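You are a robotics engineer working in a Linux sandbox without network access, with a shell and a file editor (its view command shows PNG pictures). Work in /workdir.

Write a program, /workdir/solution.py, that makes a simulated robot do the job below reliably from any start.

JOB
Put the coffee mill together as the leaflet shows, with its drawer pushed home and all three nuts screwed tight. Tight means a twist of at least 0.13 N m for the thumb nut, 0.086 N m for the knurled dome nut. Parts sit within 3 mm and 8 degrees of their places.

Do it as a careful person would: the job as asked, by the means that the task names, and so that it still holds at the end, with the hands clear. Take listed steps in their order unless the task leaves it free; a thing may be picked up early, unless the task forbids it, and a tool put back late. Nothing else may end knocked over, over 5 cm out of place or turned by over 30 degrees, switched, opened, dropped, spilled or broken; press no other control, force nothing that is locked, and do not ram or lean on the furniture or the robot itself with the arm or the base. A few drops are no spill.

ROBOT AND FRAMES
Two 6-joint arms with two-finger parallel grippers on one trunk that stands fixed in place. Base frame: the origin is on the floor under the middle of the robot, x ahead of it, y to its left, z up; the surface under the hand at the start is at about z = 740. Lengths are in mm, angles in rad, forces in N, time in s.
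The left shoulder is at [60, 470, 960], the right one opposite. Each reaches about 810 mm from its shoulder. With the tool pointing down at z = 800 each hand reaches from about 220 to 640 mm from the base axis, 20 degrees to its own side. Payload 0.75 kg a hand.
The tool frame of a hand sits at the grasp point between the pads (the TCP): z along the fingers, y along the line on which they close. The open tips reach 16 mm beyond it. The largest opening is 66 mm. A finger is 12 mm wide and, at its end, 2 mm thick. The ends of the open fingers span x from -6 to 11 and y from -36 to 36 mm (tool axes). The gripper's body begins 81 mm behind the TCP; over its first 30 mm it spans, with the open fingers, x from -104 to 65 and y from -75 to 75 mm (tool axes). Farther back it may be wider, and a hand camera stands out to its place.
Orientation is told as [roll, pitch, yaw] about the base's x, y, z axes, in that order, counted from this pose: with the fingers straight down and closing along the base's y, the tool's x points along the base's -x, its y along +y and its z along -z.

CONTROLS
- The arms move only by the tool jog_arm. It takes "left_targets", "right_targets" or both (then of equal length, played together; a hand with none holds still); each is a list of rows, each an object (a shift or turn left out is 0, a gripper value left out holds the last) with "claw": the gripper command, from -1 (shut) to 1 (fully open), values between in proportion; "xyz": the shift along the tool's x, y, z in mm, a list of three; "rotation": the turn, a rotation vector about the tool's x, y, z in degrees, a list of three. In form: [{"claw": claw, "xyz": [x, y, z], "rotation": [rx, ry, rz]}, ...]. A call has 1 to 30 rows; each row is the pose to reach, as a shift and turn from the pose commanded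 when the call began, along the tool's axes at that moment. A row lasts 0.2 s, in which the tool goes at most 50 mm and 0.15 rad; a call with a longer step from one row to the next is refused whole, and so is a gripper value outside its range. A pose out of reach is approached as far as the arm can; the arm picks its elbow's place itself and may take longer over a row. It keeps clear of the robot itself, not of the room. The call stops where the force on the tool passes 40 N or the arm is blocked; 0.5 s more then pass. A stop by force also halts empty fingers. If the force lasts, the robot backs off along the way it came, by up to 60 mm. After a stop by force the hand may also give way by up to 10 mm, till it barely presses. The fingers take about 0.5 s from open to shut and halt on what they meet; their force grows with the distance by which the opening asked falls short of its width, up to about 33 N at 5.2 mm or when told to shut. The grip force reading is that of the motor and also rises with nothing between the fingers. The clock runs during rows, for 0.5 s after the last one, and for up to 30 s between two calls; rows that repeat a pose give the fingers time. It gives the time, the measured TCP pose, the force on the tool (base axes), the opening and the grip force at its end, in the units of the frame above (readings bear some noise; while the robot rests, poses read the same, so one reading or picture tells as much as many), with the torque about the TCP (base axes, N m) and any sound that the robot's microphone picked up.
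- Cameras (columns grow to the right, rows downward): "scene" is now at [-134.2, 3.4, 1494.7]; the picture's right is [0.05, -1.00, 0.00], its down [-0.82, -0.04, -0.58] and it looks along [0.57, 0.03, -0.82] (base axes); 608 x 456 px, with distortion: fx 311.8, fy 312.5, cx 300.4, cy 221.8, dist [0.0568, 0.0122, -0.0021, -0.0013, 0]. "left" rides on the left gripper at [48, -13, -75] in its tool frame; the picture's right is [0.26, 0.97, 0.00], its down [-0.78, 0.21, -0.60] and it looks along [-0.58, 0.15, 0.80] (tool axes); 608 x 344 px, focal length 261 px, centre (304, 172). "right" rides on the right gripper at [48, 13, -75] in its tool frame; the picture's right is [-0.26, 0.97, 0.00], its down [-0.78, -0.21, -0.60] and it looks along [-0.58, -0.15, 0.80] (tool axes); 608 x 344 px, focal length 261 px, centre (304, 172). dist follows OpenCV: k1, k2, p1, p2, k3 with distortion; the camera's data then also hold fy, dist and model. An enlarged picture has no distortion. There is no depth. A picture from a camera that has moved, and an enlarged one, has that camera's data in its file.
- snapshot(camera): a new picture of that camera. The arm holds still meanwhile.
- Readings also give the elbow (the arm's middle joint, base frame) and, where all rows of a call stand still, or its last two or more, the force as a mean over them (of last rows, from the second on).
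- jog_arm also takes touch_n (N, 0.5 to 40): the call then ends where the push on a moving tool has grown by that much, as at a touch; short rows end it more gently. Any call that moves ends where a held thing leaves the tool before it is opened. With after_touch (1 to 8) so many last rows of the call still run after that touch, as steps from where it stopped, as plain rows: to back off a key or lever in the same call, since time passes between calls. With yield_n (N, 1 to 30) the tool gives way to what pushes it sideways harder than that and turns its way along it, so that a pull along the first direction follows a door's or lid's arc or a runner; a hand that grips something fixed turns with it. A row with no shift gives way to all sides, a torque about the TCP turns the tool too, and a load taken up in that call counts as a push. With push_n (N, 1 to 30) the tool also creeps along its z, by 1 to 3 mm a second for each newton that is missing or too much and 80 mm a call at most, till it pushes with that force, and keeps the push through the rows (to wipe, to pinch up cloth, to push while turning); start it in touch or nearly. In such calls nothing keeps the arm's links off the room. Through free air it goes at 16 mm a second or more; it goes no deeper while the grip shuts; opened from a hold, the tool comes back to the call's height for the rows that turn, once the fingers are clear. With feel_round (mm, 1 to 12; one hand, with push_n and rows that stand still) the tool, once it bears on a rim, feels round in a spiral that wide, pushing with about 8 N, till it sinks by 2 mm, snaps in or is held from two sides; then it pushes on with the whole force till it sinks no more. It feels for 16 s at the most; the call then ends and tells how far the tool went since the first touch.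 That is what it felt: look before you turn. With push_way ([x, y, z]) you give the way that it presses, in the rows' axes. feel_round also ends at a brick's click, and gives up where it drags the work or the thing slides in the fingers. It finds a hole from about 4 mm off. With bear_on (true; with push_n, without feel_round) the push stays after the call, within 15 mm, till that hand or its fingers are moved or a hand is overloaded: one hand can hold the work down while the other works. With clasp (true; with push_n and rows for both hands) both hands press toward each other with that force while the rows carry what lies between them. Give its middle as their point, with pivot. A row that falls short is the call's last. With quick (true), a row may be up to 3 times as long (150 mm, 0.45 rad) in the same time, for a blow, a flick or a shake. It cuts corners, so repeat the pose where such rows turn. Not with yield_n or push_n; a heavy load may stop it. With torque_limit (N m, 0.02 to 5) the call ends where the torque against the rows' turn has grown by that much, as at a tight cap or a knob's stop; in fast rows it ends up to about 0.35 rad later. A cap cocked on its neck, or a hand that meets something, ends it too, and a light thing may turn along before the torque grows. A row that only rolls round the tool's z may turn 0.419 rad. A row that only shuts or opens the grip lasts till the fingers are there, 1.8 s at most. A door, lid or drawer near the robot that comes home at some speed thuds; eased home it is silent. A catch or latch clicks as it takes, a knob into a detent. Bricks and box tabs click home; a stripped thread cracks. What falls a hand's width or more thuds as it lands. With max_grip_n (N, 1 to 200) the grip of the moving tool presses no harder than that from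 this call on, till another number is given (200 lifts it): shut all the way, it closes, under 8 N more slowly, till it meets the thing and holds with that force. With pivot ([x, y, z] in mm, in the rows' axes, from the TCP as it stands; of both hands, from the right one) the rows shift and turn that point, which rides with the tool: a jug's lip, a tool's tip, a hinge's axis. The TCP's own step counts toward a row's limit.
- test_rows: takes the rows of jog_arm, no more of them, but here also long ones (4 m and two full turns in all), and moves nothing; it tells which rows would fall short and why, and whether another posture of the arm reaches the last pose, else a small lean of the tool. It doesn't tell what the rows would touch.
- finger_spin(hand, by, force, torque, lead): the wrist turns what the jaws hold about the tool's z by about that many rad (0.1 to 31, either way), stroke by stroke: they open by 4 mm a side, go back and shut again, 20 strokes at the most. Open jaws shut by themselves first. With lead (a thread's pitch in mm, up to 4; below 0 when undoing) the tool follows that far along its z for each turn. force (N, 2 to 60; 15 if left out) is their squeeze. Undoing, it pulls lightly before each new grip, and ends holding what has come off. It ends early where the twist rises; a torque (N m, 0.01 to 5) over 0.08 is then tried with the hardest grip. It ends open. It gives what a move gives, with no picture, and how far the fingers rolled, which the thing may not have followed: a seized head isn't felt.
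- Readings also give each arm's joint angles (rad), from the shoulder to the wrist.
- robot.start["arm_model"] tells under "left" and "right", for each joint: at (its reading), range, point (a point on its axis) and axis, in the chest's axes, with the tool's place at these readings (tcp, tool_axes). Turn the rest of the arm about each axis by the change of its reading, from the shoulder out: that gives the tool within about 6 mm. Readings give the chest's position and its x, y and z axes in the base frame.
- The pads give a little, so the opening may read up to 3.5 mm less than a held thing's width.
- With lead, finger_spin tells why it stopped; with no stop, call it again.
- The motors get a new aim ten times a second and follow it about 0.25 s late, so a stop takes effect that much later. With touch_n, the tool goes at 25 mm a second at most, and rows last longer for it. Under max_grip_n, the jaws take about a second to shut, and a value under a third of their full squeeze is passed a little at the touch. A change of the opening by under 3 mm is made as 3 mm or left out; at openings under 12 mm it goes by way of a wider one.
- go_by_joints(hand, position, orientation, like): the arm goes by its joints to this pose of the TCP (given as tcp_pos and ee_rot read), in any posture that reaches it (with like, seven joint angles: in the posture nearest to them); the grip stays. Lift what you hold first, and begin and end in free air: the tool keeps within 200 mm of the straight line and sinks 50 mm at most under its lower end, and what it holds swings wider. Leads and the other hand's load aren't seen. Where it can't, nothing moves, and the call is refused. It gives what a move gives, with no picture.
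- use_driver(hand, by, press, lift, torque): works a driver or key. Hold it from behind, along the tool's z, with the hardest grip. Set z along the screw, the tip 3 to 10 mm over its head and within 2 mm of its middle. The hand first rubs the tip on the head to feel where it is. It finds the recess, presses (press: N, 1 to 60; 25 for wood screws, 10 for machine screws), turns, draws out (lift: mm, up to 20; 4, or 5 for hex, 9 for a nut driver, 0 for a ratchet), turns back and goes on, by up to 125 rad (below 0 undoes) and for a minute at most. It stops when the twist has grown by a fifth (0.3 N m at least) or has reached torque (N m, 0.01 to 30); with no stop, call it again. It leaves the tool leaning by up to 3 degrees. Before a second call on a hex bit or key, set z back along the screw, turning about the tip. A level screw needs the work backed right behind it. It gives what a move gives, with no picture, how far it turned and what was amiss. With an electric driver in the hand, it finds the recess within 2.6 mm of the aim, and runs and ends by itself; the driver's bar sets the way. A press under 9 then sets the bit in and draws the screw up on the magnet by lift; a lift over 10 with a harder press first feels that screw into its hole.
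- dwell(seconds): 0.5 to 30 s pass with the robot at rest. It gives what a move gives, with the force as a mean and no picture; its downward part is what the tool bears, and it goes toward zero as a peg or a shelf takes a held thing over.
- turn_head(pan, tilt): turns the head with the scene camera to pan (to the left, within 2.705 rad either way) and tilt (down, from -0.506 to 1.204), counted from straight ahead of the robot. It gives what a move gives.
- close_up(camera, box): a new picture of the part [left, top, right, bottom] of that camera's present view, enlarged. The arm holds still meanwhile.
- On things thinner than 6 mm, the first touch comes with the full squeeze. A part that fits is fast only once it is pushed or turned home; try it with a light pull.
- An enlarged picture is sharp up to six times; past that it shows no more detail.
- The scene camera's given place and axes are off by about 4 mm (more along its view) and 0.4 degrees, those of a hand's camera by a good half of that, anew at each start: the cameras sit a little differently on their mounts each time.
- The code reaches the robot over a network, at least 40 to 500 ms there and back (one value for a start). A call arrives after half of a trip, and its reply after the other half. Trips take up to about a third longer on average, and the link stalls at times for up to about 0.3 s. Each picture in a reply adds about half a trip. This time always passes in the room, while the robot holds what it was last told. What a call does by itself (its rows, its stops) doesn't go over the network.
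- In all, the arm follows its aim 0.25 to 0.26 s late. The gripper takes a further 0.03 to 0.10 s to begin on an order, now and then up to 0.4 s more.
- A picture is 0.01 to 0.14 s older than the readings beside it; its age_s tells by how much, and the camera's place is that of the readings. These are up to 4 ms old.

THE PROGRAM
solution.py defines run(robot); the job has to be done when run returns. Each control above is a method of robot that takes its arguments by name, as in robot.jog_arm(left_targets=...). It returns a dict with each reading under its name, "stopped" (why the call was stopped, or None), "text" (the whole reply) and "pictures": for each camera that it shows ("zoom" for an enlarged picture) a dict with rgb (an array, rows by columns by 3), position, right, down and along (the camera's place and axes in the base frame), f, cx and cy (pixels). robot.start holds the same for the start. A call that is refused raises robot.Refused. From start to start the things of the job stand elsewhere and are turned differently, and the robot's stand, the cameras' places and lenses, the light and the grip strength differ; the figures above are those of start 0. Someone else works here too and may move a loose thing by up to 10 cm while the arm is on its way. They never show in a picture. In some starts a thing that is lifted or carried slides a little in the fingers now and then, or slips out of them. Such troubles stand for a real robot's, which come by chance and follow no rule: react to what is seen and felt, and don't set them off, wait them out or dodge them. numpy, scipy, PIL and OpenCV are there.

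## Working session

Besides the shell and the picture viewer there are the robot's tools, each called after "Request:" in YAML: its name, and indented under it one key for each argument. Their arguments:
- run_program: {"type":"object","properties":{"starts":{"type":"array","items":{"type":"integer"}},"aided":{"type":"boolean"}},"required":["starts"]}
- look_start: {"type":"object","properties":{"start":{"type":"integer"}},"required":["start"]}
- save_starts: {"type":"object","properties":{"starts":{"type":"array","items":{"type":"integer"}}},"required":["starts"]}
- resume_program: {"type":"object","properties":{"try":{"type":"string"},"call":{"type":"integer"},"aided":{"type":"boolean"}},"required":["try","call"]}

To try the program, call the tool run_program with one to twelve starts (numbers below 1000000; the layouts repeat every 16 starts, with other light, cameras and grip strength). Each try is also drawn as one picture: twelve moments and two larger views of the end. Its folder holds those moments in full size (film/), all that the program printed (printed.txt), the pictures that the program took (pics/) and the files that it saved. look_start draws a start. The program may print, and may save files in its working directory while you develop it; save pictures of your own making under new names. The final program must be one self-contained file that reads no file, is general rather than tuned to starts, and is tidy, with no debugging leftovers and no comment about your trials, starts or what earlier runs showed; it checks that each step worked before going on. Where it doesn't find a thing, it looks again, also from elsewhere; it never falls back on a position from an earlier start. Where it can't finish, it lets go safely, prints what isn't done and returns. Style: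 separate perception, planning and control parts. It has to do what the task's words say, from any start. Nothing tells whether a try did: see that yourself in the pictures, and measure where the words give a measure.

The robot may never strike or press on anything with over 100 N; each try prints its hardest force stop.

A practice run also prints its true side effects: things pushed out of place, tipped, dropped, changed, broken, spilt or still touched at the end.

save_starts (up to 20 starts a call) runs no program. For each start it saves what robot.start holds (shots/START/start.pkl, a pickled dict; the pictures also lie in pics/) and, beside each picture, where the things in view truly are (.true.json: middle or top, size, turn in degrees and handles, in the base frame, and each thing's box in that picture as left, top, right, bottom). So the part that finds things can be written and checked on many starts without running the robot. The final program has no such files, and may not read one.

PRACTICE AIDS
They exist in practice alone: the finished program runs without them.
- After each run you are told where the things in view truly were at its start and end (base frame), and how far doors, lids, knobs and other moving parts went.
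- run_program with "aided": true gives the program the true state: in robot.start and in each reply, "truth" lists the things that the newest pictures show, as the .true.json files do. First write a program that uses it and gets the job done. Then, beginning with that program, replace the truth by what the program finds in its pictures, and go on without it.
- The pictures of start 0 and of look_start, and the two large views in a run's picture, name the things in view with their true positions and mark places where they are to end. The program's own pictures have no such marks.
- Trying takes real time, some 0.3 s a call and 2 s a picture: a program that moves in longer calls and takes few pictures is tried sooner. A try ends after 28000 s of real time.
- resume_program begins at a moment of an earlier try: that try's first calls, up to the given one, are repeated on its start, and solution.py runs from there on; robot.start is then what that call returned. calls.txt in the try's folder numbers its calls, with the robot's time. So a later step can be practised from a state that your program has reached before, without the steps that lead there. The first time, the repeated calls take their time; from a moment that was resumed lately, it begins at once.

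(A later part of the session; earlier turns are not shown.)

```bash
cd /workdir; sed -n 1712,2138p solution.py
```

```text
# =============================================================================

BOX_DOUBT = doubt([8.0, 8.0, 0.3], [0.05, 0.05, 3.0])


class Job:
    """The hands with what is known of the bench, and the sightings that tie them together."""

    def __init__(self, robot):
        self.link = Link(robot)
        self.hands = {name: Hand(self.link, name) for name in ("left", "right")}
        self.arms = {name: hand.arm for name, hand in self.hands.items()}
        self.bench, self.failures = Bench(self.link), 0

    def holder(self, name):
        """The hand that holds a part of a kind, if one does."""
        return next((hand for hand in self.hands.values() if hand.load and hand.load.kind.name == name), None)

    def park(self, hand):
        goal = shift(300.0, 470.0 * np.sign(hand.arm.shoulder[1]), 1080.0) @ TOOL_DOWN
        if length(gap(hand.pose, goal)[:3]) > 30:
            hand.travel_to(goal, self.bench.room(), opening=None if hand.load else FULL_OPENING)

    def make_way(self, hand):
        for other in self.hands.values():
            if other is not hand:
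                self.park(other)

    def park_both(self):
        self.make_way(None)

    def look_round(self):
        self.park_both()
        self.bench.photograph()
        self.bench.survey([hand.load for hand in self.hands.values() if hand.load])

    def sight_box(self, hand, reach, spread=BOX_DOUBT, view=None, screens=(), without=None):
        """Measures where the box is, and with that how the hand stands."""
        box = self.bench.box
        view = view or hand.look()
        shape = [(BOX, HERE), *(part.body for part in self.bench.fitted if part is not without)]
        fit = hand.locate(view, shape, level(box.pose), spread, reach, screens, wider=15.0)
        if fit.score < 0.35:
            raise Trouble("the box is not where it was")
        box.pose = fit.pose
        return view

    def sight_part(self, hand, thing, reach, spread):
        view = hand.look(apply(thing.pose, thing.kind.mesh.corners), reach + 4.0)
        fit = hand.locate(view, thing.kind.shape, thing.pose, spread, reach, self.bench.bodies(thing), thing.kind.least)
        if fit.score < thing.kind.least:
            raise Trouble(f"the {thing.kind.name} is not where it was")
        thing.pose = thing.kind.unrolled(fit.pose)

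    def look_at(self, spot, screens=()):
        """Brings a hand's camera over a spot, and gives that hand."""
        name, pose = plan_viewpoint(self.arms, spot, 210.0, self.bench.room(), screens)
        self.make_way(self.hands[name])
        self.hands[name].travel_to(pose, self.bench.room(), opening=FULL_OPENING)
        return self.hands[name]

    def sight_loose(self, hand, kind, pose, eye):
        """Looks closely at a part that seems, from an eye, to lie at a pose. Gives how well it fits, and the part."""
        guesses = list_guesses(kind, pose, eye)
        view = hand.look([apply(guess, kind.mesh.corners) for guess in guesses], 18.0)
        fit = fit_guesses(view, kind, guesses, self.bench.bodies())
        thing = Thing(kind, kind.unrolled(fit.pose))
        self.bench.set_down(thing, view.eye)
        return fit.score, thing

    def search(self, kind):
        """Looks for a loose part with the hands' cameras, from one place after another, until it is clearly seen.
        A find that the head's camera has made too counts for more."""
        bench, guess = self.bench, self.bench.nearest(kind.name)
        bench.loose = [thing for thing in bench.loose if thing is not guess]
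        finds, clear = [(kind.least + 0.05, None)], kind.least + 0.17
        if guess:
            score, thing = self.sight_loose(self.look_at(guess.middle, bench.bodies()), kind, guess.pose, bench.head[:3, 3])
            finds.append((score + 0.12 * (score > kind.least), thing))
        for spot in plan_search(bench, guess):
            if max(score for score, _ in finds) > clear:
                break
            hand = self.look_at(spot, bench.bodies())
            view = hand.look(spot + rectangle(SCAN, SCAN, 0.0))
            fit = bench.scan(view, kind, spot)
            if fit.score > 0.2:
                finds.append(self.sight_loose(hand, kind, fit.pose, view.eye))
        _, thing = max(finds, key=lambda find: find[0])
        if thing is None:
            raise Trouble(f"no {kind.name} is in sight")
        bench.loose.append(thing)

    def sight_work(self, hand, reach=4.0, margin=None):
        """Measures, in one picture, how the part sits in the hand and where the box is."""
        view = hand.look() if margin is None else hand.look(apply(hand.carried, hand.load.kind.mesh.corners), margin)
        if hand.locate_load(view, self.bench.bodies() if reach < 10 else ()).score < min(hand.load.kind.least, 0.25):
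            raise Trouble(f"the {hand.load.kind.name} does not sit right in the fingers")
        self.sight_box(hand, reach, view=view, screens=[(hand.load.kind.mesh, hand.carried)])

    def sight_crank(self):
        """Finds with the head's camera which way the crank points, in degrees from the box's x."""
        bench, crank = self.bench, self.bench.part("crank")
        view = bench.camera.close_up(bench.head, apply(bench.box.pose, [*circle(95.0, CRANK_Z + 36), *circle(100.0, 0.0)]))
        rest = [(BOX, HERE), *(part.body for part in bench.fitted if part is not crank)]
        box = fit_near([view], rest, bench.box.pose, doubt([3, 3, 3], 0.3), 8.0).pose
        guesses = [box @ upright(0.0, 0.0, CRANK_Z, yaw_of(crank.pose) + angle) for angle in range(-40, 41, 4)]
        fit = fit_best(view, crank.kind.shape, guesses, doubt(1.0, [1.0, 1.0, 3.0]), 2.5, [(mesh, box @ pose) for mesh, pose in rest])
        if fit.score < 0.25:
            raise Trouble("the crank is not in sight")
        crank.pose = upright(0.0, 0.0, CRANK_Z, yaw_of(inverse(box) @ fit.pose))
        return yaw_of(crank.pose)

    def sight_fitted(self, hand, part, spread, margin=None, hitches=()):
        """Fits a part where it should sit in the mill, else in some poses in which it may have stuck. All are in the box's frame."""
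        bench, mesh = self.bench, part.kind.mesh
        view = hand.look() if margin is None else hand.look(apply(bench.box.pose @ part.pose, mesh.corners), margin)
        self.sight_box(hand, 6.0, view=view, screens=[(mesh, bench.box.pose @ part.pose)], without=part)
        box = bench.box.pose
        others = [(BOX, box), *((other.kind.mesh, box @ other.pose) for other in bench.fitted if other is not part)]
        fit = fit_near([view], part.kind.shape, box @ part.pose, spread, 5.0, others, (0.0,))
        if fit.score < 0.5 and hitches:
            other = fit_best(view, part.kind.shape, [box @ pose for pose in hitches], spread, 4.0, others)
            fit = other if other.score > fit.score + 0.08 else fit
        fit.pose = inverse(box) @ fit.pose
        return fit


def pick(job, hand, thing, grip):
    """Takes a loose part and lifts it clear."""
    bench, kind = job.bench, thing.kind
    job.make_way(hand)
    hand.travel_to(backed(thing.pose @ grip.pose, STAND_OFF), bench.room(), opening=FULL_OPENING)
    job.sight_part(hand, thing, 20.0, thing.stance.doubt([5, 5, 2], 4.0, 6.0))
    hand.line(backed(thing.pose @ grip.pose, 24.0))
    job.sight_part(hand, thing, 4.0, thing.stance.doubt(1.5, 2.0, 3.0))
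    tool = thing.pose @ grip.pose
    hand.settle(backed(tool, 24.0), (grip.opening - grip.width) / 5, way=tool[:3, 2], tries=3)
    hand.line(backed(tool, 12.0), 6.0, opening=grip.opening)
    hand.line(tool, 5.0)
    hand.settle(tool, 0.7)
    held = inverse(hand.pose) @ thing.pose
    opening = hand.grip(0.0)
    if not grip.holds(opening):
        hand.release(grip.opening)
        raise Trouble(f"the {kind.name} is not between the fingers")
    hand.load, hand.hold = Thing(kind, shift(0.0, -apply(held, grip.point)[1], 0.0) @ held), grip
    bench.loose.remove(thing)
    hand.line(raised(hand.pose, max(25.0, 10.0 + bench.room().depth_of(thing.body))), 6.0)
    hand.locate_load(hand.look(apply(hand.carried, kind.mesh.corners), 12.0))


def put_down(job, hand, rests, onward=0.0):
    """Puts what a hand holds on the table, in the best of some poses. What could roll is eased before the fingers open."""
    bench, kind = job.bench, hand.load.kind
    cost, number = plan_place(hand.arm, hand.load.pose, rests, bench.room(), hand.opening + 14.0, np.minimum(onward, 100.0))
    if cost == np.inf:
        raise Trouble(f"there is no room to put the {kind.name} down")
    job.make_way(hand)
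    hand.carry_to(raised(rests[number], 15.0), bench.room())
    hand.line(hand.tool_for(raised(rests[number], 6.0)), 6.0)
    hand.line(hand.tool_for(raised(rests[number], -4.0)), 2.0)
    if 50 < tilt_of(rests[number]) < 130:
        hand.line(raised(hand.pose, 0.7))
    bench.loose.append(Thing(kind, shift(gap(rests[number], hand.carried)[:3] * [1, 1, 0]) @ rests[number]))
    hand.release(hand.opening + 14.0)


def take(job, name, goals):
    """The hand that holds a part of a kind, and the number of the goal that it can bring it to.
    Where no grip suits both ends of the way, or a hold has failed twice, the part is put down in between and taken anew."""
    bench, arms, kind = job.bench, job.arms, KINDS[name]
    if not job.holder(name) and (job.failures or not bench.nearest(name)):
        job.search(kind)
    if job.holder(name) and job.failures == 2:
        put_down(job, job.holder(name), *plan_rests(arms, kind, goals, bench.room()))
    for bearable in (14.0, 20.0, 30.0, 60.0):
        hand = job.holder(name)
        if hand is None:
            thing = bench.nearest(name)
            room = bench.room(thing)
            choice = plan_pick(arms, thing, GRIPS[name], goals, room)
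            if choice[0] > bearable:
                rests, onward = plan_rests(arms, kind, goals, room)
                grips = GRIPS[name] + SPARE_GRIPS.get(name, [])
                choice = min(choice, plan_pick(arms, thing, grips, rests, room, onward), key=lambda one: one[0])
                if choice[0] > 40.0:
                    narrow = [grip.narrowed() for grip in grips]
                    choice = min(choice, plan_pick(arms, thing, narrow, rests, room, onward), key=lambda one: one[0])
            if choice[1] is None:
                raise Trouble(f"no hand can take the {name}")
            hand = job.hands[choice[1]]
            pick(job, hand, thing, choice[2])
        cost, number = plan_place(hand.arm, hand.load.pose, goals, bench.room(), hand.opening)
        if cost < bearable and hand.hold in GRIPS[name]:
            return hand, number
        put_down(job, hand, *plan_rests(arms, kind, goals, bench.room()))
    raise Trouble(f"the {name} cannot be brought to its place")


DITHERS = [ORIGIN, ORIGIN, *circle(1.2, 0, 3), *circle(2.2, 0, 5)]
HEX_DITHERS = (0, 20, -20, 10, -10, 30, 0, 20, -20, 30)
DRAWER_DITHERS = ((0.0, 0.0), (0.0, 0.0), (0.0, 1.5), (1.2, 0.5), (-1.2, 0.5), (0.0, -1.2))
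BLOCKED_N = 6.5


class Insertion:
    """A part in a hand on its way into its place."""

    def __init__(self, job, hand, step, place):
        self.job, self.hand, self.step, self.place, self.load = job, hand, step, place, hand.load

    def aim(self, distance, off=HERE):
        """The tool's pose that holds the part so far short of its place."""
        return self.hand.tool_for(self.job.bench.box.pose @ self.step.short_of(self.place @ off, distance))

    def standing(self, off=HERE):
        """How far the part is beside its way, and how far short of its place."""
        return self.step.miss(self.place @ off, inverse(self.job.bench.box.pose) @ self.hand.carried)

    def come(self, off=HERE):
        """Brings the part before its way in. The hopper would hide the box there, so that is first sighted from aside."""
        job, hand, start = self.job, self.hand, self.aim(self.step.above, off)
        job.make_way(hand)
        if self.step.name == "hopper":
            across = unit(start[:3, 1] * [1, 1, 0]) * 80.0
            aside = min(shift(across) @ start, shift(-across) @ start, key=lambda pose: strain(hand.arm, pose))
            hand.travel_to(aside, job.bench.room())
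            job.sight_work(hand, 15.0)
            hand.line(self.aim(self.step.above, off))
            job.sight_work(hand, 6.0)
        else:
            hand.carry_to(start @ hand.load.pose, job.bench.room())
            job.sight_work(hand, 15.0)

    def feed(self, distance, off=HERE):
        """Moves the part a little, and tells how it then stands."""
        hand = self.hand
        hand.nudge(self.aim(distance, off), apply(hand.load.pose, self.step.point), self.job.bench.box.pose[:3, :3] @ self.step.way)
        return self.standing(off)

    def line_up(self, gate, off):
        """Brings the part straight before a gate."""
        if not gate + 4.0 < self.standing()[1] < gate + 14.0:
            self.hand.line(self.aim(gate + 10.0, off), 6.0)
        self.feed(min(self.standing()[1], gate + 8.0), off)
        self.job.sight_work(self.hand, margin=22.0)
        beside, short = self.standing(off)
        for _ in range(8):
            if beside < 0.8 and short < gate + 4.0:
                break
            beside, short = self.feed(max(short - 2.5, gate + 2.5) if short > gate + 2.5 else max(short, gate + 0.7), off)

    def enter(self, gate):
        """Passes a gate. Where the part bears on the rim, it is lifted and tried a little aside."""
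        on_hex = self.step.name == "crank" and gate == self.step.gates[-1]
        for dither, angle in zip(DITHERS, HEX_DITHERS):
            off = turn(Z, angle) if on_hex else shift(dither)
            self.line_up(gate, off)
            (beside, short), pushes, rim = self.standing(off), 0, -np.inf
            for _ in range(9):
                beside, short = self.feed(short if pushes or (beside > 1.4 and short > gate - 1) else short - 2.5, off)
                if short < gate - 2.5:
                    self.place = self.place @ off if on_hex else self.place
                    return
                if self.hand.reading("wrist_force")[2] > BLOCKED_N:
                    pushes, rim = pushes + 1, short
                elif short < rim - 1.2:
                    pushes, rim = 0, -np.inf
                if pushes == 2 or (pushes and beside < 0.6):
                    break
        raise Trouble(f"the {self.step.name} does not go in")

    def go_home(self):
        """Passes the gates and lowers the part until it bears."""
        for _ in range(3):
            for gate in self.step.gates:
                if self.standing()[1] > gate - 2.5:
                    self.enter(gate)
            self.hand.line(self.aim(-1.0), 4.0)
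            for _ in range(3):
                if self.standing()[1] < 1.5 or self.hand.reading("wrist_force")[2] > BLOCKED_N:
                    break
                self.feed(-1.0)
            self.job.sight_work(self.hand, margin=22.0)
            if self.standing()[1] < 2.8:
                return
        raise Trouble(f"the {self.step.name} does not go home")

    def slide_in(self):
        """Brings the drawer into its opening and half way home. Where it meets the wall, it is tried a little aside."""
        for aside, up in DRAWER_DITHERS:
            for distance, height in ((105.0, 5.0), (100.0, 4.0), (96.5, 2.5), (93.5, 1.0), (91.5, 0.3), (88.5, 0.3), (84.5, 0.3)):
                self.feed(distance, shift(aside, 0.0, height + up))
                if distance == 100.0:
                    self.job.sight_work(self.hand)
            self.hand.line(self.aim(79.0, shift(Z * 0.5)), 3.0)
            self.job.sight_work(self.hand, 9.0)
            if self.standing()[1] < 84.0:
                self.hand.line(self.aim(48.0, shift(Z)), 5.0)
                self.job.sight_work(self.hand, 9.0)
                return
            self.hand.line(self.aim(102.0, shift(Z * 2.0)), 5.0)
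        raise Trouble("the drawer does not go in")

    def carry_out(self, action):
        """Does an action with the part, and takes the hand clear if that goes wrong. A part that slips out may fall into its place."""
        try:
            action()
        except Trouble:
            if self.hand.load:
                self.hand.line(self.aim(self.step.above), 6.0)
            else:
                self.let_go()
            raise

    def let_go(self):
        """Opens the hand and draws it back. From now on the part counts as fitted."""
        hand, kind = self.hand, self.load.kind
        held = inverse(self.job.bench.box.pose) @ hand.pose @ self.load.pose
        place = self.place @ turn(Z, yaw_of(inverse(self.place) @ held) if kind.name in ("spindle", "crank") else 0.0)
        if kind.name == "drawer":
            place = self.step.short_of(place, self.step.miss(place, held)[1])
        self.job.bench.fitted.append(Thing(kind, place @ CRANK_DROOP if kind.name == "crank" else place))
        hand.release(hand.hold.width + 14.0)


class Screwing:
    """A hand that turns a nut down its thread, stroke by stroke."""

    def __init__(self, job, nut, thread):
        self.job, self.nut, self.thread = job, nut, thread
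        self.seat = np.r_[nut.pose[:2, 3], thread.seat]
        name, self.stance = plan_strokes({name: job.arms[name] for name in thread.hands}, job.bench.box.pose, self.seat, thread)
        self.hand, self.width, self.idle = job.hands[name], GRIPS[nut.kind.name][0].width, []

    def tool(self, angle):
        return self.job.bench.box.pose @ self.stance @ turn(Z, angle, PIVOT)

    def come(self):
        """Brings the open fingers round the nut."""
        job, hand = self.job, self.hand
        hand.travel_to(backed(self.tool(0.0), 50.0), job.bench.room(), opening=FULL_OPENING)
        job.sight_box(hand, 15.0)
        hand.line(backed(self.tool(0.0), 20.0))
        job.sight_box(hand, 5.0)
        hand.line(backed(self.tool(0.0), 12.0), 6.0, opening=self.width + 16.0)
        hand.line(self.tool(0.0), 5.0)
        hand.settle(self.tool(0.0), 0.9, PIVOT)
        hand.grip(self.width + 7.0)

    def height(self):
        """Looks how far the nut stands over its seat, and sets the hand round it anew."""
        hand = self.hand
        hand.roll(self.tool(0.0), PIVOT, quick=True)
        hand.grip(self.width + 16.0)
        fit = self.job.sight_fitted(hand, self.nut, doubt([0.5, 0.5, 3.0], 0.7), 30.0)
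        if fit.score < 0.25:
            raise Trouble(f"the {self.nut.kind.name} is not on its thread")
        self.nut.pose = shift(*self.seat[:2], fit.pose[2, 3])
        hand.settle(self.tool(0.0), 1.5, PIVOT)
        hand.grip(self.width + 7.0)
        return fit.pose[2, 3] - self.seat[2]

    def take_hold(self, angle):
        for _ in range(3):
            self.hand.roll(self.tool(angle), PIVOT, quick=True)
            if length(self.hand.miss(self.tool(angle), PIVOT)[:3]) > 3.0:
                self.hand.settle(self.tool(angle), 1.8, PIVOT, tries=3)
            if -4.0 < self.hand.grip(0.0) - self.width < 2.0:
                return
            self.hand.grip(self.width + 7.0)
            self.height()
        raise Trouble(f"the {self.nut.kind.name} is not between the fingers")

    def stroke(self):
        """Turns the nut on by a quarter, and tells whether it went freely."""
        self.take_hold(-STROKE)
        free = self.hand.roll(self.tool(STROKE), PIVOT, torque_limit=0.1)["stopped"] is None
        self.idle += [self.hand.twist] if free else []
        self.hand.grip(self.width + 7.0)
        return free

    def tighten(self):
        """Turns the nut on in small steps up to the wanted twist, and gives the twist that it bore."""
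        friction, twists, borne = np.median(self.idle or [0.1]), [], 0.0
        self.take_hold(-26.0)
        for angle in np.arange(-20.0, 31.0, 5.0):
            self.hand.roll(self.tool(angle), PIVOT)
            twists.append(self.hand.twist - friction)
            borne = max(borne, sum(twists[-3:]) / 3)
            if borne >= self.thread.wanted or self.hand.opening < self.width - 4.0:
                break
        self.hand.grip(self.width + 7.0)
        return borne

    def screw_down(self):
        """Runs the nut down, and tightens it when it bears on its seat. Gives False if it only spins there."""
        spins = 0
        for _ in range(12):
            free = all(self.stroke() for _ in range(7))
            low = self.height() < 3.0
            spins += low and free
            if spins == 4:
                return False
            if low and not free:
                twists = [self.tighten()]
                while len(twists) < 4 and 0.05 < twists[-1] < self.thread.wanted:
                    twists.append(self.tighten())
                if max(twists) >= self.thread.least + 0.04:
                    return True
        raise Trouble(f"the {self.nut.kind.name} does not come tight")

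    def turn_spindle(self, angle):
        """Turns the tight nut, and with it the spindle and the crank, by up to a stroke to the left."""
        half = np.clip(angle / 2, -STROKE, STROKE)
        self.take_hold(half)
        self.hand.roll(self.tool(-half), PIVOT, rows_each=2)
        self.hand.grip(self.width + 7.0)
        return 2 * half

    def leave(self):
        self.hand.roll(self.tool(0.0), PIVOT, quick=True)
        self.hand.grip(self.width + 16.0)
        self.hand.line(backed(self.hand.pose, 50.0))


# =============================================================================
```

```bash
cd /workdir; sed -n 2236,2400p solution.py
```

```text
        if short < enough:
            return
        if beyond:
            hand.line(before(drawer.pose, 20.0), opening=DRAWER_PUSH.opening)
            hand.settle(before(drawer.pose, 16.0), 1.5)
            hand.line(before(place, 8.0), 6.0)
            hand.line(before(place, -beyond), 2.0)
            hand.line(before(place, 45.0, 15.0), opening=FULL_OPENING)
            drawer.pose = place
    raise Trouble("the drawer does not go home")


def lower_part(job, step):
    """Takes a part and lowers it into its place, and gives the hand that did it."""
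    bench, places = job.bench, plan_places(step, job.bench)
    hand, number = take(job, step.name, [bench.box.pose @ place for place in places])
    insertion = Insertion(job, hand, step, places[number])
    insertion.come()
    insertion.carry_out(insertion.go_home)
    insertion.let_go()
    return hand


def fit_part(job, step):
    """Sees to it that a part sits in its place. One that the hand does not see there is looked at from another side.
    One that is seen to hang on its way there is taken out again."""
    bench = job.bench
    for _ in range(4):
        just_put = len(bench.fitted) == STEPS.index(step)
        if just_put:
            hand, margin, least = lower_part(job, step), None, 0.25
        else:
            hand, margin, least = job.look_at(apply(bench.box.pose, bench.fitted[-1].middle)), 50.0, 0.4
            job.sight_box(hand, 20.0, without=bench.fitted[-1])
        part = bench.fitted[-1]
        fit = job.sight_fitted(hand, part, doubt([2.0, 2.0, 1.5], 2.0), margin, step.hitches(part.pose))
        place = turn(Z, yaw_of(fit.pose @ inverse(part.pose))) @ part.pose if step.name == "crank" else part.pose
        beside, short = step.miss(place, fit.pose)
        if fit.score >= least and beside < 4.0 and short < 6.5 and np.degrees(length(gap(place, fit.pose)[3:])) < 8.0:
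            part.pose = place
            return
        if fit.score >= 0.56:
            bench.fitted.remove(part)
            bench.loose.append(Thing(part.kind, bench.box.pose @ fit.pose))
        elif not just_put:
            bench.fitted.remove(part)
            raise Trouble(f"the {step.name} is not seen in its place")
    raise Trouble(f"the {step.name} does not stay in its place")


def turn_over(job, step):
    """Takes a thumb nut off its stud and puts it back on its other end."""
    bench, nut = job.bench, job.bench.fitted.pop()
    bench.loose.append(plan_turn_over(job.arms, nut.kind, bench.box.pose @ nut.pose, bench.room()))
    job.failures = 0
    fit_part(job, step)


def screw_thumb_nut(job, step):
    """Both ends of a thumb nut look alike, so one that does not take the thread is tried the other way up."""
    if job.failures:
        fit_part(job, step)
    for turned in range(3):
        if turned:
            turn_over(job, step)
        screwing = Screwing(job, job.bench.part(step.name), step.thread)
        job.make_way(screwing.hand)
        screwing.come()
        try:
            if screwing.screw_down():
                return
        finally:
            screwing.leave()
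    raise Trouble("the thumb nut does not take the thread")


def screw_dome_nut(job, step):
    """The spindle turns freely, so the left hand stands in the crank's way meanwhile."""
    bench, left = job.bench, job.hands["left"]
    if job.failures:
        fit_part(job, step)
    left.travel_to(raised(backed(plan_block(bench.box.pose), 80.0), 30.0), bench.room(), opening=FULL_OPENING)
    job.sight_box(left, 30.0)
    left.line(backed(plan_block(bench.box.pose), 50.0))
    job.sight_box(left, 8.0)
    left.grip(0.0)
    left.line(plan_block(bench.box.pose), 8.0)
    left.settle(plan_block(bench.box.pose), 2.5)
    screwing = Screwing(job, bench.part(step.name), step.thread)
    try:
        screwing.come()
        bench.part("crank").pose = upright(0.0, 0.0, CRANK_Z, BLOCK_HEADING + 14.0 - yaw_of(bench.box.pose))
        if not screwing.screw_down():
            raise Trouble("the dome nut only spins")
    finally:
        screwing.leave()
        left.line(backed(shift(left.pose[:3, 1] * -8.0) @ left.pose, 70.0))
        job.park(left)


def point_crank(job, step):
    """Turns the crank to the side that the leaflet shows. It trails the fingers a little, so they turn a degree farther."""
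    crank, screwing = job.bench.part("crank"), Screwing(job, job.bench.part(step.name), step.thread)
    angle = -job.sight_crank()
    screwing.come()
    try:
        for _ in range(6):
            crank.pose = turn(Z, screwing.turn_spindle(angle + np.sign(angle))) @ crank.pose
            angle = -job.sight_crank()
            if abs(angle) < 2.0:
                return
    finally:
        screwing.leave()
    if abs(angle) > 6.0:
        raise Trouble("the crank does not stay where it is turned")


# =============================================================================
# The job.
# =============================================================================

TRIES = 5
TASKS = [("find the parts", get_bearings, None), ("bring the box within reach", move_box, None),
         ("put in the drawer", fit_drawer, STEPS[0]), ("push the drawer home", push_drawer, STEPS[0]),
         ("put in the ring burr", fit_part, STEPS[1]), ("put in the spindle", fit_part, STEPS[2]),
         ("put on the hopper", fit_part, STEPS[3]),
         ("put on the first thumb nut", fit_part, STEPS[4]), ("tighten the first thumb nut", screw_thumb_nut, STEPS[4]),
         ("put on the second thumb nut", fit_part, STEPS[5]), ("tighten the second thumb nut", screw_thumb_nut, STEPS[5]),
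         ("put on the crank", fit_part, STEPS[6]),
         ("put on the dome nut", fit_part, STEPS[7]), ("tighten the dome nut", screw_dome_nut, STEPS[7]),
         ("turn the crank as the leaflet shows", point_crank, STEPS[7]),
         ("see that the drawer is still home", push_drawer, STEPS[0])]


def attempt(job, name, action, step):
    """Does a task. After trouble it looks at the whole bench again and starts the task anew."""
    for failures in range(TRIES):
        job.failures = failures
        try:
            if failures:
                job.look_round()
            action(job, *([step] if step else []))
            return True
        except Trouble as trouble:
            print(f"Could not {name}: {trouble}.")
    return False


def work(job, tasks):
    for number, task in enumerate(tasks):
        if not attempt(job, *task):
            return [name for name, _, _ in tasks[number:]]
    return []


def run(robot):
    job = Job(robot)
    undone = work(job, TASKS)
    for action in (empty_hands, Job.park_both):
        try:
            action(job)
        except Trouble as trouble:
            print(f"Could not clear the hands: {trouble}.")
    print("Not done: " + ", ".join(undone) + "." if undone else "The coffee mill is put together.")
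```

```bash
cd /workdir; cmp solution.py solution_061.py
```

```text
(no output)
```

Request:
run_program:
  starts: [305,306,307,308,309,310,311,312,313,314,315,316]

```text
start 305: the program ran to its end; ended at 1341 s after 863 calls; force stops 0; side effects: none; picture: runs/061_start305/film.png
truly, at the start (base frame, mm): coffee mill box middle [585.0, 14.0, 791.0], turned 80.0 degrees; mill drawer middle [500.0, 296.0, 769.0], turned 143.0 degrees; ring burr middle [492.0, 176.0, 762.0], turned -5.0 degrees; burr spindle middle [667.0, 184.0, 804.0], turned -90.0 degrees; mill hopper middle [655.0, -205.0, 776.0], turned -90.0 degrees; mill crank middle [423.0, -264.0, 758.0], turned 24.0 degrees; thumb nut middle [553.0, -165.0, 758.0], turned -104.0 degrees; thumb nut middle [494.0, -156.0, 758.0], turned 69.0 degrees; knurled dome nut middle [576.0, -355.0, 750.0], turned -166.0 degrees; hopper board middle [595.0, -205.0, 745.0], turned -90.0 degrees; burr board middle [597.0, 229.0, 752.0], turned -90.0 degrees
truly, at the end (base frame, mm): coffee mill box middle [295.0, -83.0, 791.0], turned 173.0 degrees; mill drawer middle [299.0, -54.0, 769.0], turned 173.0 degrees; ring burr middle [295.0, -82.0, 827.0], turned -67.0 degrees; burr spindle middle [295.0, -83.0, 855.0], turned -82.0 degrees; mill hopper middle [295.0, -82.0, 853.0], turned -142.0 degrees; mill crank middle [253.0, -77.0, 903.0], turned 174.0 degrees; thumb nut middle [353.0, -38.0, 839.0], turned -99.0 degrees; thumb nut middle [237.0, -128.0, 839.0], turned 71.0 degrees; knurled dome nut middle [294.0, -81.0, 908.0], turned 22.0 degrees
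Could not put in the ring burr: the ring has slipped out of the fingers.
Could not put on the crank: the crank is not where it was.
The coffee mill is put together.

start 306: the program ran to its end; ended at 1339 s after 871 calls; force stops 0; side effects: none; picture: runs/061_start306/film.png
truly, at the start (base frame, mm): coffee mill box middle [460.0, 105.0, 791.0], turned 0.0 degrees; mill drawer middle [437.0, 384.0, 769.0], turned 115.0 degrees; ring burr middle [507.0, 274.0, 762.0], turned 12.0 degrees; burr spindle middle [614.0, 284.0, 804.0], turned -94.0 degrees; mill hopper middle [605.0, -105.0, 776.0], turned -90.0 degrees; mill crank middle [383.0, -143.0, 758.0], turned 39.0 degrees; thumb nut middle [468.0, -72.0, 758.0], turned 45.0 degrees; thumb nut middle [520.0, -105.0, 758.0], turned 90.0 degrees; knurled dome nut middle [436.0, -226.0, 750.0], turned 101.0 degrees; hopper board middle [545.0, -105.0, 745.0], turned -90.0 degrees
truly, at the end (base frame, mm): coffee mill box middle [304.0, -24.0, 791.0], turned -178.0 degrees; mill drawer middle [302.0, 5.0, 769.0], turned -179.0 degrees; ring burr middle [303.0, -24.0, 827.0], turned -58.0 degrees; burr spindle middle [303.0, -24.0, 855.0], turned -134.0 degrees; mill hopper middle [303.0, -23.0, 853.0], turned -133.0 degrees; mill crank middle [261.0, -24.0, 903.0], turned -179.0 degrees; thumb nut middle [253.0, -78.0, 839.0], turned -160.0 degrees; thumb nut middle [354.0, 29.0, 839.0], turned 91.0 degrees; knurled dome nut middle [302.0, -23.0, 908.0], turned -42.0 degrees; burr board middle [548.0, 334.0, 752.0], turned -94.0 degrees
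The coffee mill is put together.

start 307: the program ran to its end; ended at 1314 s after 812 calls; force stops 0; side effects: none; picture: runs/061_start307/film.png
truly, at the start (base frame, mm): coffee mill box middle [525.0, 71.0, 791.0], turned -107.0 degrees; mill drawer middle [575.0, 379.0, 768.0], turned -166.0 degrees; ring burr middle [483.0, 277.0, 762.0], turned 82.0 degrees; burr spindle middle [627.0, 228.0, 804.0], turned -91.0 degrees; mill hopper middle [605.0, -155.0, 776.0], turned -90.0 degrees; mill crank middle [451.0, -287.0, 764.0], turned 133.0 degrees; thumb nut middle [567.0, -283.0, 748.0], turned -24.0 degrees; thumb nut middle [492.0, -134.0, 758.0], turned 150.0 degrees; knurled dome nut middle [473.0, -180.0, 760.0], turned 147.0 degrees; burr board middle [558.0, 274.0, 752.0], turned -91.0 degrees; hopper board middle [545.0, -155.0, 745.0], turned -90.0 degrees
truly, at the end (base frame, mm): coffee mill box middle [304.0, -80.0, 791.0], turned 180.0 degrees; mill drawer middle [303.0, -51.0, 769.0], turned 180.0 degrees; ring burr middle [303.0, -80.0, 827.0], turned -59.0 degrees; burr spindle middle [303.0, -79.0, 855.0], turned -76.0 degrees; mill hopper middle [303.0, -79.0, 853.0], turned -135.0 degrees; mill crank middle [260.0, -79.0, 903.0], turned 180.0 degrees; thumb nut middle [356.0, -28.0, 839.0], turned -160.0 degrees; thumb nut middle [252.0, -132.0, 839.0], turned 127.0 degrees; knurled dome nut middle [302.0, -79.0, 908.0], turned -48.0 degrees
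The coffee mill is put together.

start 308: the program ran to its end; ended at 1208 s after 771 calls; force stops 0; side effects: none; picture: runs/061_start308/film.png
truly, at the start (base frame, mm): coffee mill box middle [525.0, 17.0, 791.0], turned -79.0 degrees; mill drawer middle [474.0, 335.0, 767.0], turned -109.0 degrees; ring burr middle [447.0, 147.0, 762.0], turned 16.0 degrees; burr spindle middle [620.0, 181.0, 804.0], turned -89.0 degrees; mill hopper middle [621.0, -198.0, 776.0], turned -89.0 degrees; mill crank middle [433.0, -246.0, 768.0], turned -46.0 degrees; thumb nut middle [442.0, -136.0, 758.0], turned -4.0 degrees; thumb nut middle [533.0, -209.0, 758.0], turned -153.0 degrees; knurled dome nut middle [445.0, -335.0, 750.0], turned -177.0 degrees; burr board middle [549.0, 224.0, 752.0], turned -89.0 degrees; hopper board middle [561.0, -199.0, 745.0], turned -89.0 degrees
truly, at the end (base frame, mm): coffee mill box middle [294.0, -85.0, 791.0], turned -179.0 degrees; mill drawer middle [293.0, -56.0, 769.0], turned -179.0 degrees; ring burr middle [294.0, -85.0, 827.0], turned -119.0 degrees; burr spindle middle [293.0, -85.0, 855.0], turned -76.0 degrees; mill hopper middle [294.0, -85.0, 853.0], turned -134.0 degrees; mill crank middle [251.0, -84.0, 904.0], turned 180.0 degrees; thumb nut middle [243.0, -138.0, 839.0], turned 70.0 degrees; thumb nut middle [345.0, -32.0, 839.0], turned -142.0 degrees; knurled dome nut middle [293.0, -84.0, 908.0], turned 178.0 degrees
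The coffee mill is put together.

start 309: the program ran to its end; ended at 1709 s after 953 calls; force stops 0; side effects: none; picture: runs/061_start309/film.png
truly, at the start (base frame, mm): coffee mill box middle [487.0, 61.0, 791.0], turned -94.0 degrees; mill drawer middle [477.0, 384.0, 767.0], turned -156.0 degrees; ring burr middle [460.0, 189.0, 762.0], turned 163.0 degrees; burr spindle middle [615.0, 230.0, 804.0], turned -90.0 degrees; mill hopper middle [622.0, -267.0, 775.0], turned 92.0 degrees; mill crank middle [501.0, -297.0, 758.0], turned 144.0 degrees; thumb nut middle [443.0, -150.0, 758.0], turned 40.0 degrees; thumb nut middle [522.0, -66.0, 758.0], turned -99.0 degrees; knurled dome nut middle [369.0, -194.0, 750.0], turned -111.0 degrees; burr board middle [545.0, 275.0, 752.0], turned -90.0 degrees; hopper board middle [545.0, -155.0, 745.0], turned -90.0 degrees
truly, at the end (base frame, mm): coffee mill box middle [311.0, -63.0, 791.0], turned -178.0 degrees; mill drawer middle [310.0, -34.0, 769.0], turned -178.0 degrees; ring burr middle [312.0, -63.0, 827.0], turned -179.0 degrees; burr spindle middle [311.0, -62.0, 855.0], turned -74.0 degrees; mill hopper middle [311.0, -62.0, 853.0], turned -133.0 degrees; mill crank middle [269.0, -63.0, 903.0], turned -178.0 degrees; thumb nut middle [261.0, -117.0, 839.0], turned 153.0 degrees; thumb nut middle [362.0, -10.0, 839.0], turned -113.0 degrees; knurled dome nut middle [310.0, -61.0, 908.0], turned 46.0 degrees
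Could not put on the second thumb nut: the thumb nut is not where it was.
The coffee mill is put together.

start 310: the program ran to its end; ended at 1383 s after 791 calls; force stops 0; side effects: none; picture: runs/061_start310/film.png
truly, at the start (base frame, mm): coffee mill box middle [520.0, 8.0, 791.0], turned -92.0 degrees; mill drawer middle [459.0, 285.0, 769.0], turned -27.0 degrees; ring burr middle [562.0, 181.0, 762.0], turned 32.0 degrees; burr spindle middle [626.0, 194.0, 804.0], turned -86.0 degrees; mill hopper middle [613.0, -192.0, 776.0], turned 100.0 degrees; mill crank middle [472.0, -266.0, 768.0], turned 86.0 degrees; thumb nut middle [521.0, -129.0, 758.0], turned 50.0 degrees; thumb nut middle [476.0, -138.0, 758.0], turned -129.0 degrees; knurled dome nut middle [401.0, -288.0, 750.0], turned 174.0 degrees; burr board middle [554.0, 235.0, 752.0], turned -86.0 degrees; hopper board middle [545.0, -205.0, 745.0], turned -90.0 degrees
truly, at the end (base frame, mm): coffee mill box middle [309.0, -75.0, 791.0], turned -176.0 degrees; mill drawer middle [306.0, -46.0, 769.0], turned -176.0 degrees; ring burr middle [308.0, -75.0, 827.0], turned -56.0 degrees; burr spindle middle [308.0, -75.0, 855.0], turned -71.0 degrees; mill hopper middle [308.0, -75.0, 853.0], turned 49.0 degrees; mill crank middle [266.0, -77.0, 903.0], turned -176.0 degrees; thumb nut middle [357.0, -19.0, 839.0], turned 71.0 degrees; thumb nut middle [261.0, -131.0, 839.0], turned -142.0 degrees; knurled dome nut middle [307.0, -74.0, 908.0], turned -115.0 degrees
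The coffee mill is put together.

start 311: the program ran to its end; ended at 1279 s after 802 calls; force stops 0; side effects: none; picture: runs/061_start311/film.png
truly, at the start (base frame, mm): coffee mill box middle [496.0, 7.0, 791.0], turned 20.0 degrees; mill drawer middle [445.0, 291.0, 769.0], turned -58.0 degrees; ring burr middle [616.0, 273.0, 762.0], turned -27.0 degrees; burr spindle middle [626.0, 179.0, 804.0], turned -88.0 degrees; mill hopper middle [630.0, -248.0, 776.0], turned -92.0 degrees; mill crank middle [480.0, -226.0, 768.0], turned 20.0 degrees; thumb nut middle [536.0, -116.0, 758.0], turned 176.0 degrees; thumb nut middle [471.0, -120.0, 758.0], turned -70.0 degrees; knurled dome nut middle [459.0, -308.0, 760.0], turned 31.0 degrees; hopper board middle [545.0, -205.0, 745.0], turned -90.0 degrees; burr board middle [555.0, 221.0, 752.0], turned -88.0 degrees
truly, at the end (base frame, mm): coffee mill box middle [289.0, -74.0, 791.0], turned 173.0 degrees; mill drawer middle [292.0, -45.0, 769.0], turned 173.0 degrees; ring burr middle [289.0, -73.0, 827.0], turned -67.0 degrees; burr spindle middle [288.0, -74.0, 855.0], turned -83.0 degrees; mill hopper middle [289.0, -74.0, 853.0], turned -142.0 degrees; mill crank middle [246.0, -68.0, 903.0], turned 172.0 degrees; thumb nut middle [347.0, -28.0, 839.0], turned -175.0 degrees; thumb nut middle [231.0, -119.0, 839.0], turned 56.0 degrees; knurled dome nut middle [287.0, -74.0, 908.0], turned 77.0 degrees
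The coffee mill is put together.

start 312: the program ran to its end; ended at 1228 s after 805 calls; force stops 0; side effects: none; picture: runs/061_start312/film.png
truly, at the start (base frame, mm): coffee mill box middle [459.0, 16.0, 791.0], turned -114.0 degrees; mill drawer middle [536.0, 329.0, 769.0], turned -148.0 degrees; ring burr middle [570.0, 181.0, 762.0], turned -36.0 degrees; burr spindle middle [636.0, 201.0, 804.0], turned -84.0 degrees; mill hopper middle [644.0, -262.0, 776.0], turned 2.0 degrees; mill crank middle [408.0, -277.0, 765.0], turned 59.0 degrees; thumb nut middle [475.0, -126.0, 758.0], turned -129.0 degrees; thumb nut middle [521.0, -141.0, 758.0], turned -173.0 degrees; knurled dome nut middle [496.0, -332.0, 750.0], turned 156.0 degrees; hopper board middle [545.0, -205.0, 745.0], turned -90.0 degrees; burr board middle [562.0, 238.0, 752.0], turned -84.0 degrees
truly, at the end (base frame, mm): coffee mill box middle [307.0, -82.0, 791.0], turned -179.0 degrees; mill drawer middle [307.0, -53.0, 769.0], turned -179.0 degrees; ring burr middle [307.0, -82.0, 827.0], turned -118.0 degrees; burr spindle middle [307.0, -82.0, 855.0], turned -74.0 degrees; mill hopper middle [307.0, -81.0, 853.0], turned -133.0 degrees; mill crank middle [265.0, -82.0, 903.0], turned -179.0 degrees; thumb nut middle [257.0, -135.0, 839.0], turned -70.0 degrees; thumb nut middle [358.0, -29.0, 839.0], turned -159.0 degrees; knurled dome nut middle [306.0, -81.0, 908.0], turned 150.0 degrees
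Could not put in the ring burr: the ring has slipped out of the fingers.
The coffee mill is put together.

start 313: the program ran to its end; ended at 1223 s after 811 calls; force stops 0; side effects: none; picture: runs/061_start313/film.png
truly, at the start (base frame, mm): coffee mill box middle [525.0, -40.0, 791.0], turned 17.0 degrees; mill drawer middle [457.0, 220.0, 769.0], turned 3.0 degrees; ring burr middle [574.0, 216.0, 762.0], turned -49.0 degrees; burr spindle middle [625.0, 133.0, 804.0], turned -86.0 degrees; mill hopper middle [605.0, -255.0, 776.0], turned -90.0 degrees; mill crank middle [464.0, -284.0, 768.0], turned -36.0 degrees; thumb nut middle [536.0, -186.0, 758.0], turned -124.0 degrees; thumb nut middle [478.0, -168.0, 758.0], turned 136.0 degrees; knurled dome nut middle [379.0, -297.0, 750.0], turned -12.0 degrees; burr board middle [552.0, 172.0, 752.0], turned -86.0 degrees; hopper board middle [545.0, -255.0, 745.0], turned -90.0 degrees
truly, at the end (base frame, mm): coffee mill box middle [307.0, -82.0, 791.0], turned 178.0 degrees; mill drawer middle [308.0, -53.0, 769.0], turned 178.0 degrees; ring burr middle [307.0, -82.0, 827.0], turned -2.0 degrees; burr spindle middle [306.0, -82.0, 855.0], turned -78.0 degrees; mill hopper middle [307.0, -82.0, 853.0], turned -137.0 degrees; mill crank middle [264.0, -80.0, 903.0], turned 178.0 degrees; thumb nut middle [361.0, -32.0, 839.0], turned 170.0 degrees; thumb nut middle [253.0, -133.0, 839.0], turned -56.0 degrees; knurled dome nut middle [305.0, -81.0, 908.0], turned 40.0 degrees
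The coffee mill is put together.

start 314: the program ran to its end; ended at 1323 s after 824 calls; force stops 0; side effects: none; picture: runs/061_start314/film.png
truly, at the start (base frame, mm): coffee mill box middle [500.0, -48.0, 791.0], turned -84.0 degrees; mill drawer middle [572.0, 105.0, 769.0], turned -174.0 degrees; ring burr middle [431.0, 248.0, 759.0], turned -111.0 degrees; burr spindle middle [629.0, 126.0, 804.0], turned -88.0 degrees; mill hopper middle [635.0, -346.0, 776.0], turned 139.0 degrees; mill crank middle [440.0, -290.0, 768.0], turned 94.0 degrees; thumb nut middle [520.0, -195.0, 758.0], turned 90.0 degrees; thumb nut middle [520.0, -255.0, 758.0], turned 90.0 degrees; knurled dome nut middle [460.0, -373.0, 750.0], turned 100.0 degrees; hopper board middle [545.0, -255.0, 745.0], turned -90.0 degrees; burr board middle [558.0, 168.0, 752.0], turned -88.0 degrees
truly, at the end (base frame, mm): coffee mill box middle [290.0, -73.0, 791.0], turned -177.0 degrees; mill drawer middle [288.0, -44.0, 769.0], turned -177.0 degrees; ring burr middle [289.0, -73.0, 827.0], turned -57.0 degrees; burr spindle middle [289.0, -73.0, 855.0], turned -73.0 degrees; mill hopper middle [289.0, -73.0, 853.0], turned 48.0 degrees; mill crank middle [246.0, -74.0, 903.0], turned -178.0 degrees; thumb nut middle [241.0, -128.0, 839.0], turned 98.0 degrees; thumb nut middle [339.0, -19.0, 839.0], turned 135.0 degrees; knurled dome nut middle [288.0, -73.0, 908.0], turned 73.0 degrees
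The coffee mill is put together.

start 315: the program ran to its end; ended at 1531 s after 844 calls; force stops 0; side effects: none; picture: runs/061_start315/film.png
truly, at the start (base frame, mm): coffee mill box middle [566.0, 5.0, 791.0], turned 82.0 degrees; mill drawer middle [432.0, 261.0, 769.0], turned -48.0 degrees; ring burr middle [567.0, 301.0, 760.0], turned -86.0 degrees; burr spindle middle [626.0, 151.0, 804.0], turned -91.0 degrees; mill hopper middle [605.0, -205.0, 776.0], turned -90.0 degrees; mill crank middle [408.0, -300.0, 765.0], turned 55.0 degrees; thumb nut middle [534.0, -148.0, 758.0], turned 108.0 degrees; thumb nut middle [600.0, -331.0, 748.0], turned 16.0 degrees; knurled dome nut middle [546.0, -337.0, 750.0], turned 88.0 degrees; burr board middle [557.0, 198.0, 752.0], turned -91.0 degrees; hopper board middle [545.0, -205.0, 745.0], turned -90.0 degrees
truly, at the end (base frame, mm): coffee mill box middle [301.0, -78.0, 791.0], turned 177.0 degrees; mill drawer middle [302.0, -49.0, 769.0], turned 177.0 degrees; ring burr middle [301.0, -78.0, 827.0], turned 117.0 degrees; burr spindle middle [301.0, -77.0, 855.0], turned -79.0 degrees; mill hopper middle [301.0, -77.0, 853.0], turned -138.0 degrees; mill crank middle [258.0, -75.0, 903.0], turned 177.0 degrees; thumb nut middle [247.0, -127.0, 839.0], turned -126.0 degrees; thumb nut middle [356.0, -29.0, 839.0], turned -31.0 degrees; knurled dome nut middle [300.0, -76.0, 908.0], turned 22.0 degrees
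The coffee mill is put together.

start 316: the program ran to its end; ended at 1858 s after 1032 calls; force stops 0; side effects: none; picture: runs/061_start316/film.png
truly, at the start (base frame, mm): coffee mill box middle [493.0, -76.0, 791.0], turned -106.0 degrees; mill drawer middle [521.0, 239.0, 769.0], turned 70.0 degrees; ring burr middle [630.0, 224.0, 762.0], turned 157.0 degrees; burr spindle middle [641.0, 94.0, 804.0], turned -90.0 degrees; mill hopper middle [620.0, -355.0, 776.0], turned 3.0 degrees; mill crank middle [460.0, -306.0, 768.0], turned -90.0 degrees; thumb nut middle [480.0, -231.0, 758.0], turned -88.0 degrees; thumb nut middle [527.0, -236.0, 758.0], turned 117.0 degrees; knurled dome nut middle [377.0, -333.0, 750.0], turned 105.0 degrees; burr board middle [571.0, 138.0, 752.0], turned -90.0 degrees; hopper board middle [545.0, -305.0, 745.0], turned -90.0 degrees
truly, at the end (base frame, mm): coffee mill box middle [288.0, -79.0, 791.0], turned -177.0 degrees; mill drawer middle [286.0, -50.0, 769.0], turned -177.0 degrees; ring burr middle [288.0, -79.0, 827.0], turned 123.0 degrees; burr spindle middle [287.0, -79.0, 855.0], turned -14.0 degrees; mill hopper middle [288.0, -79.0, 853.0], turned -132.0 degrees; mill crank middle [245.0, -80.0, 903.0], turned -178.0 degrees; thumb nut middle [239.0, -134.0, 839.0], turned -69.0 degrees; thumb nut middle [338.0, -25.0, 839.0], turned 28.0 degrees; knurled dome nut middle [287.0, -79.0, 908.0], turned 169.0 degrees
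truly, parts that move: light switch rocker turns from -7 (shut) to 7 (open) degrees: -7 at the start, -7 to -7 on the way, -7 at the end
Could not put in the spindle: the spindle does not sit right in the fingers.
Could not put in the spindle: the spindle does not sit right in the fingers.
Could not put in the spindle: the spindle is not where it was.
The coffee mill is put together.
```

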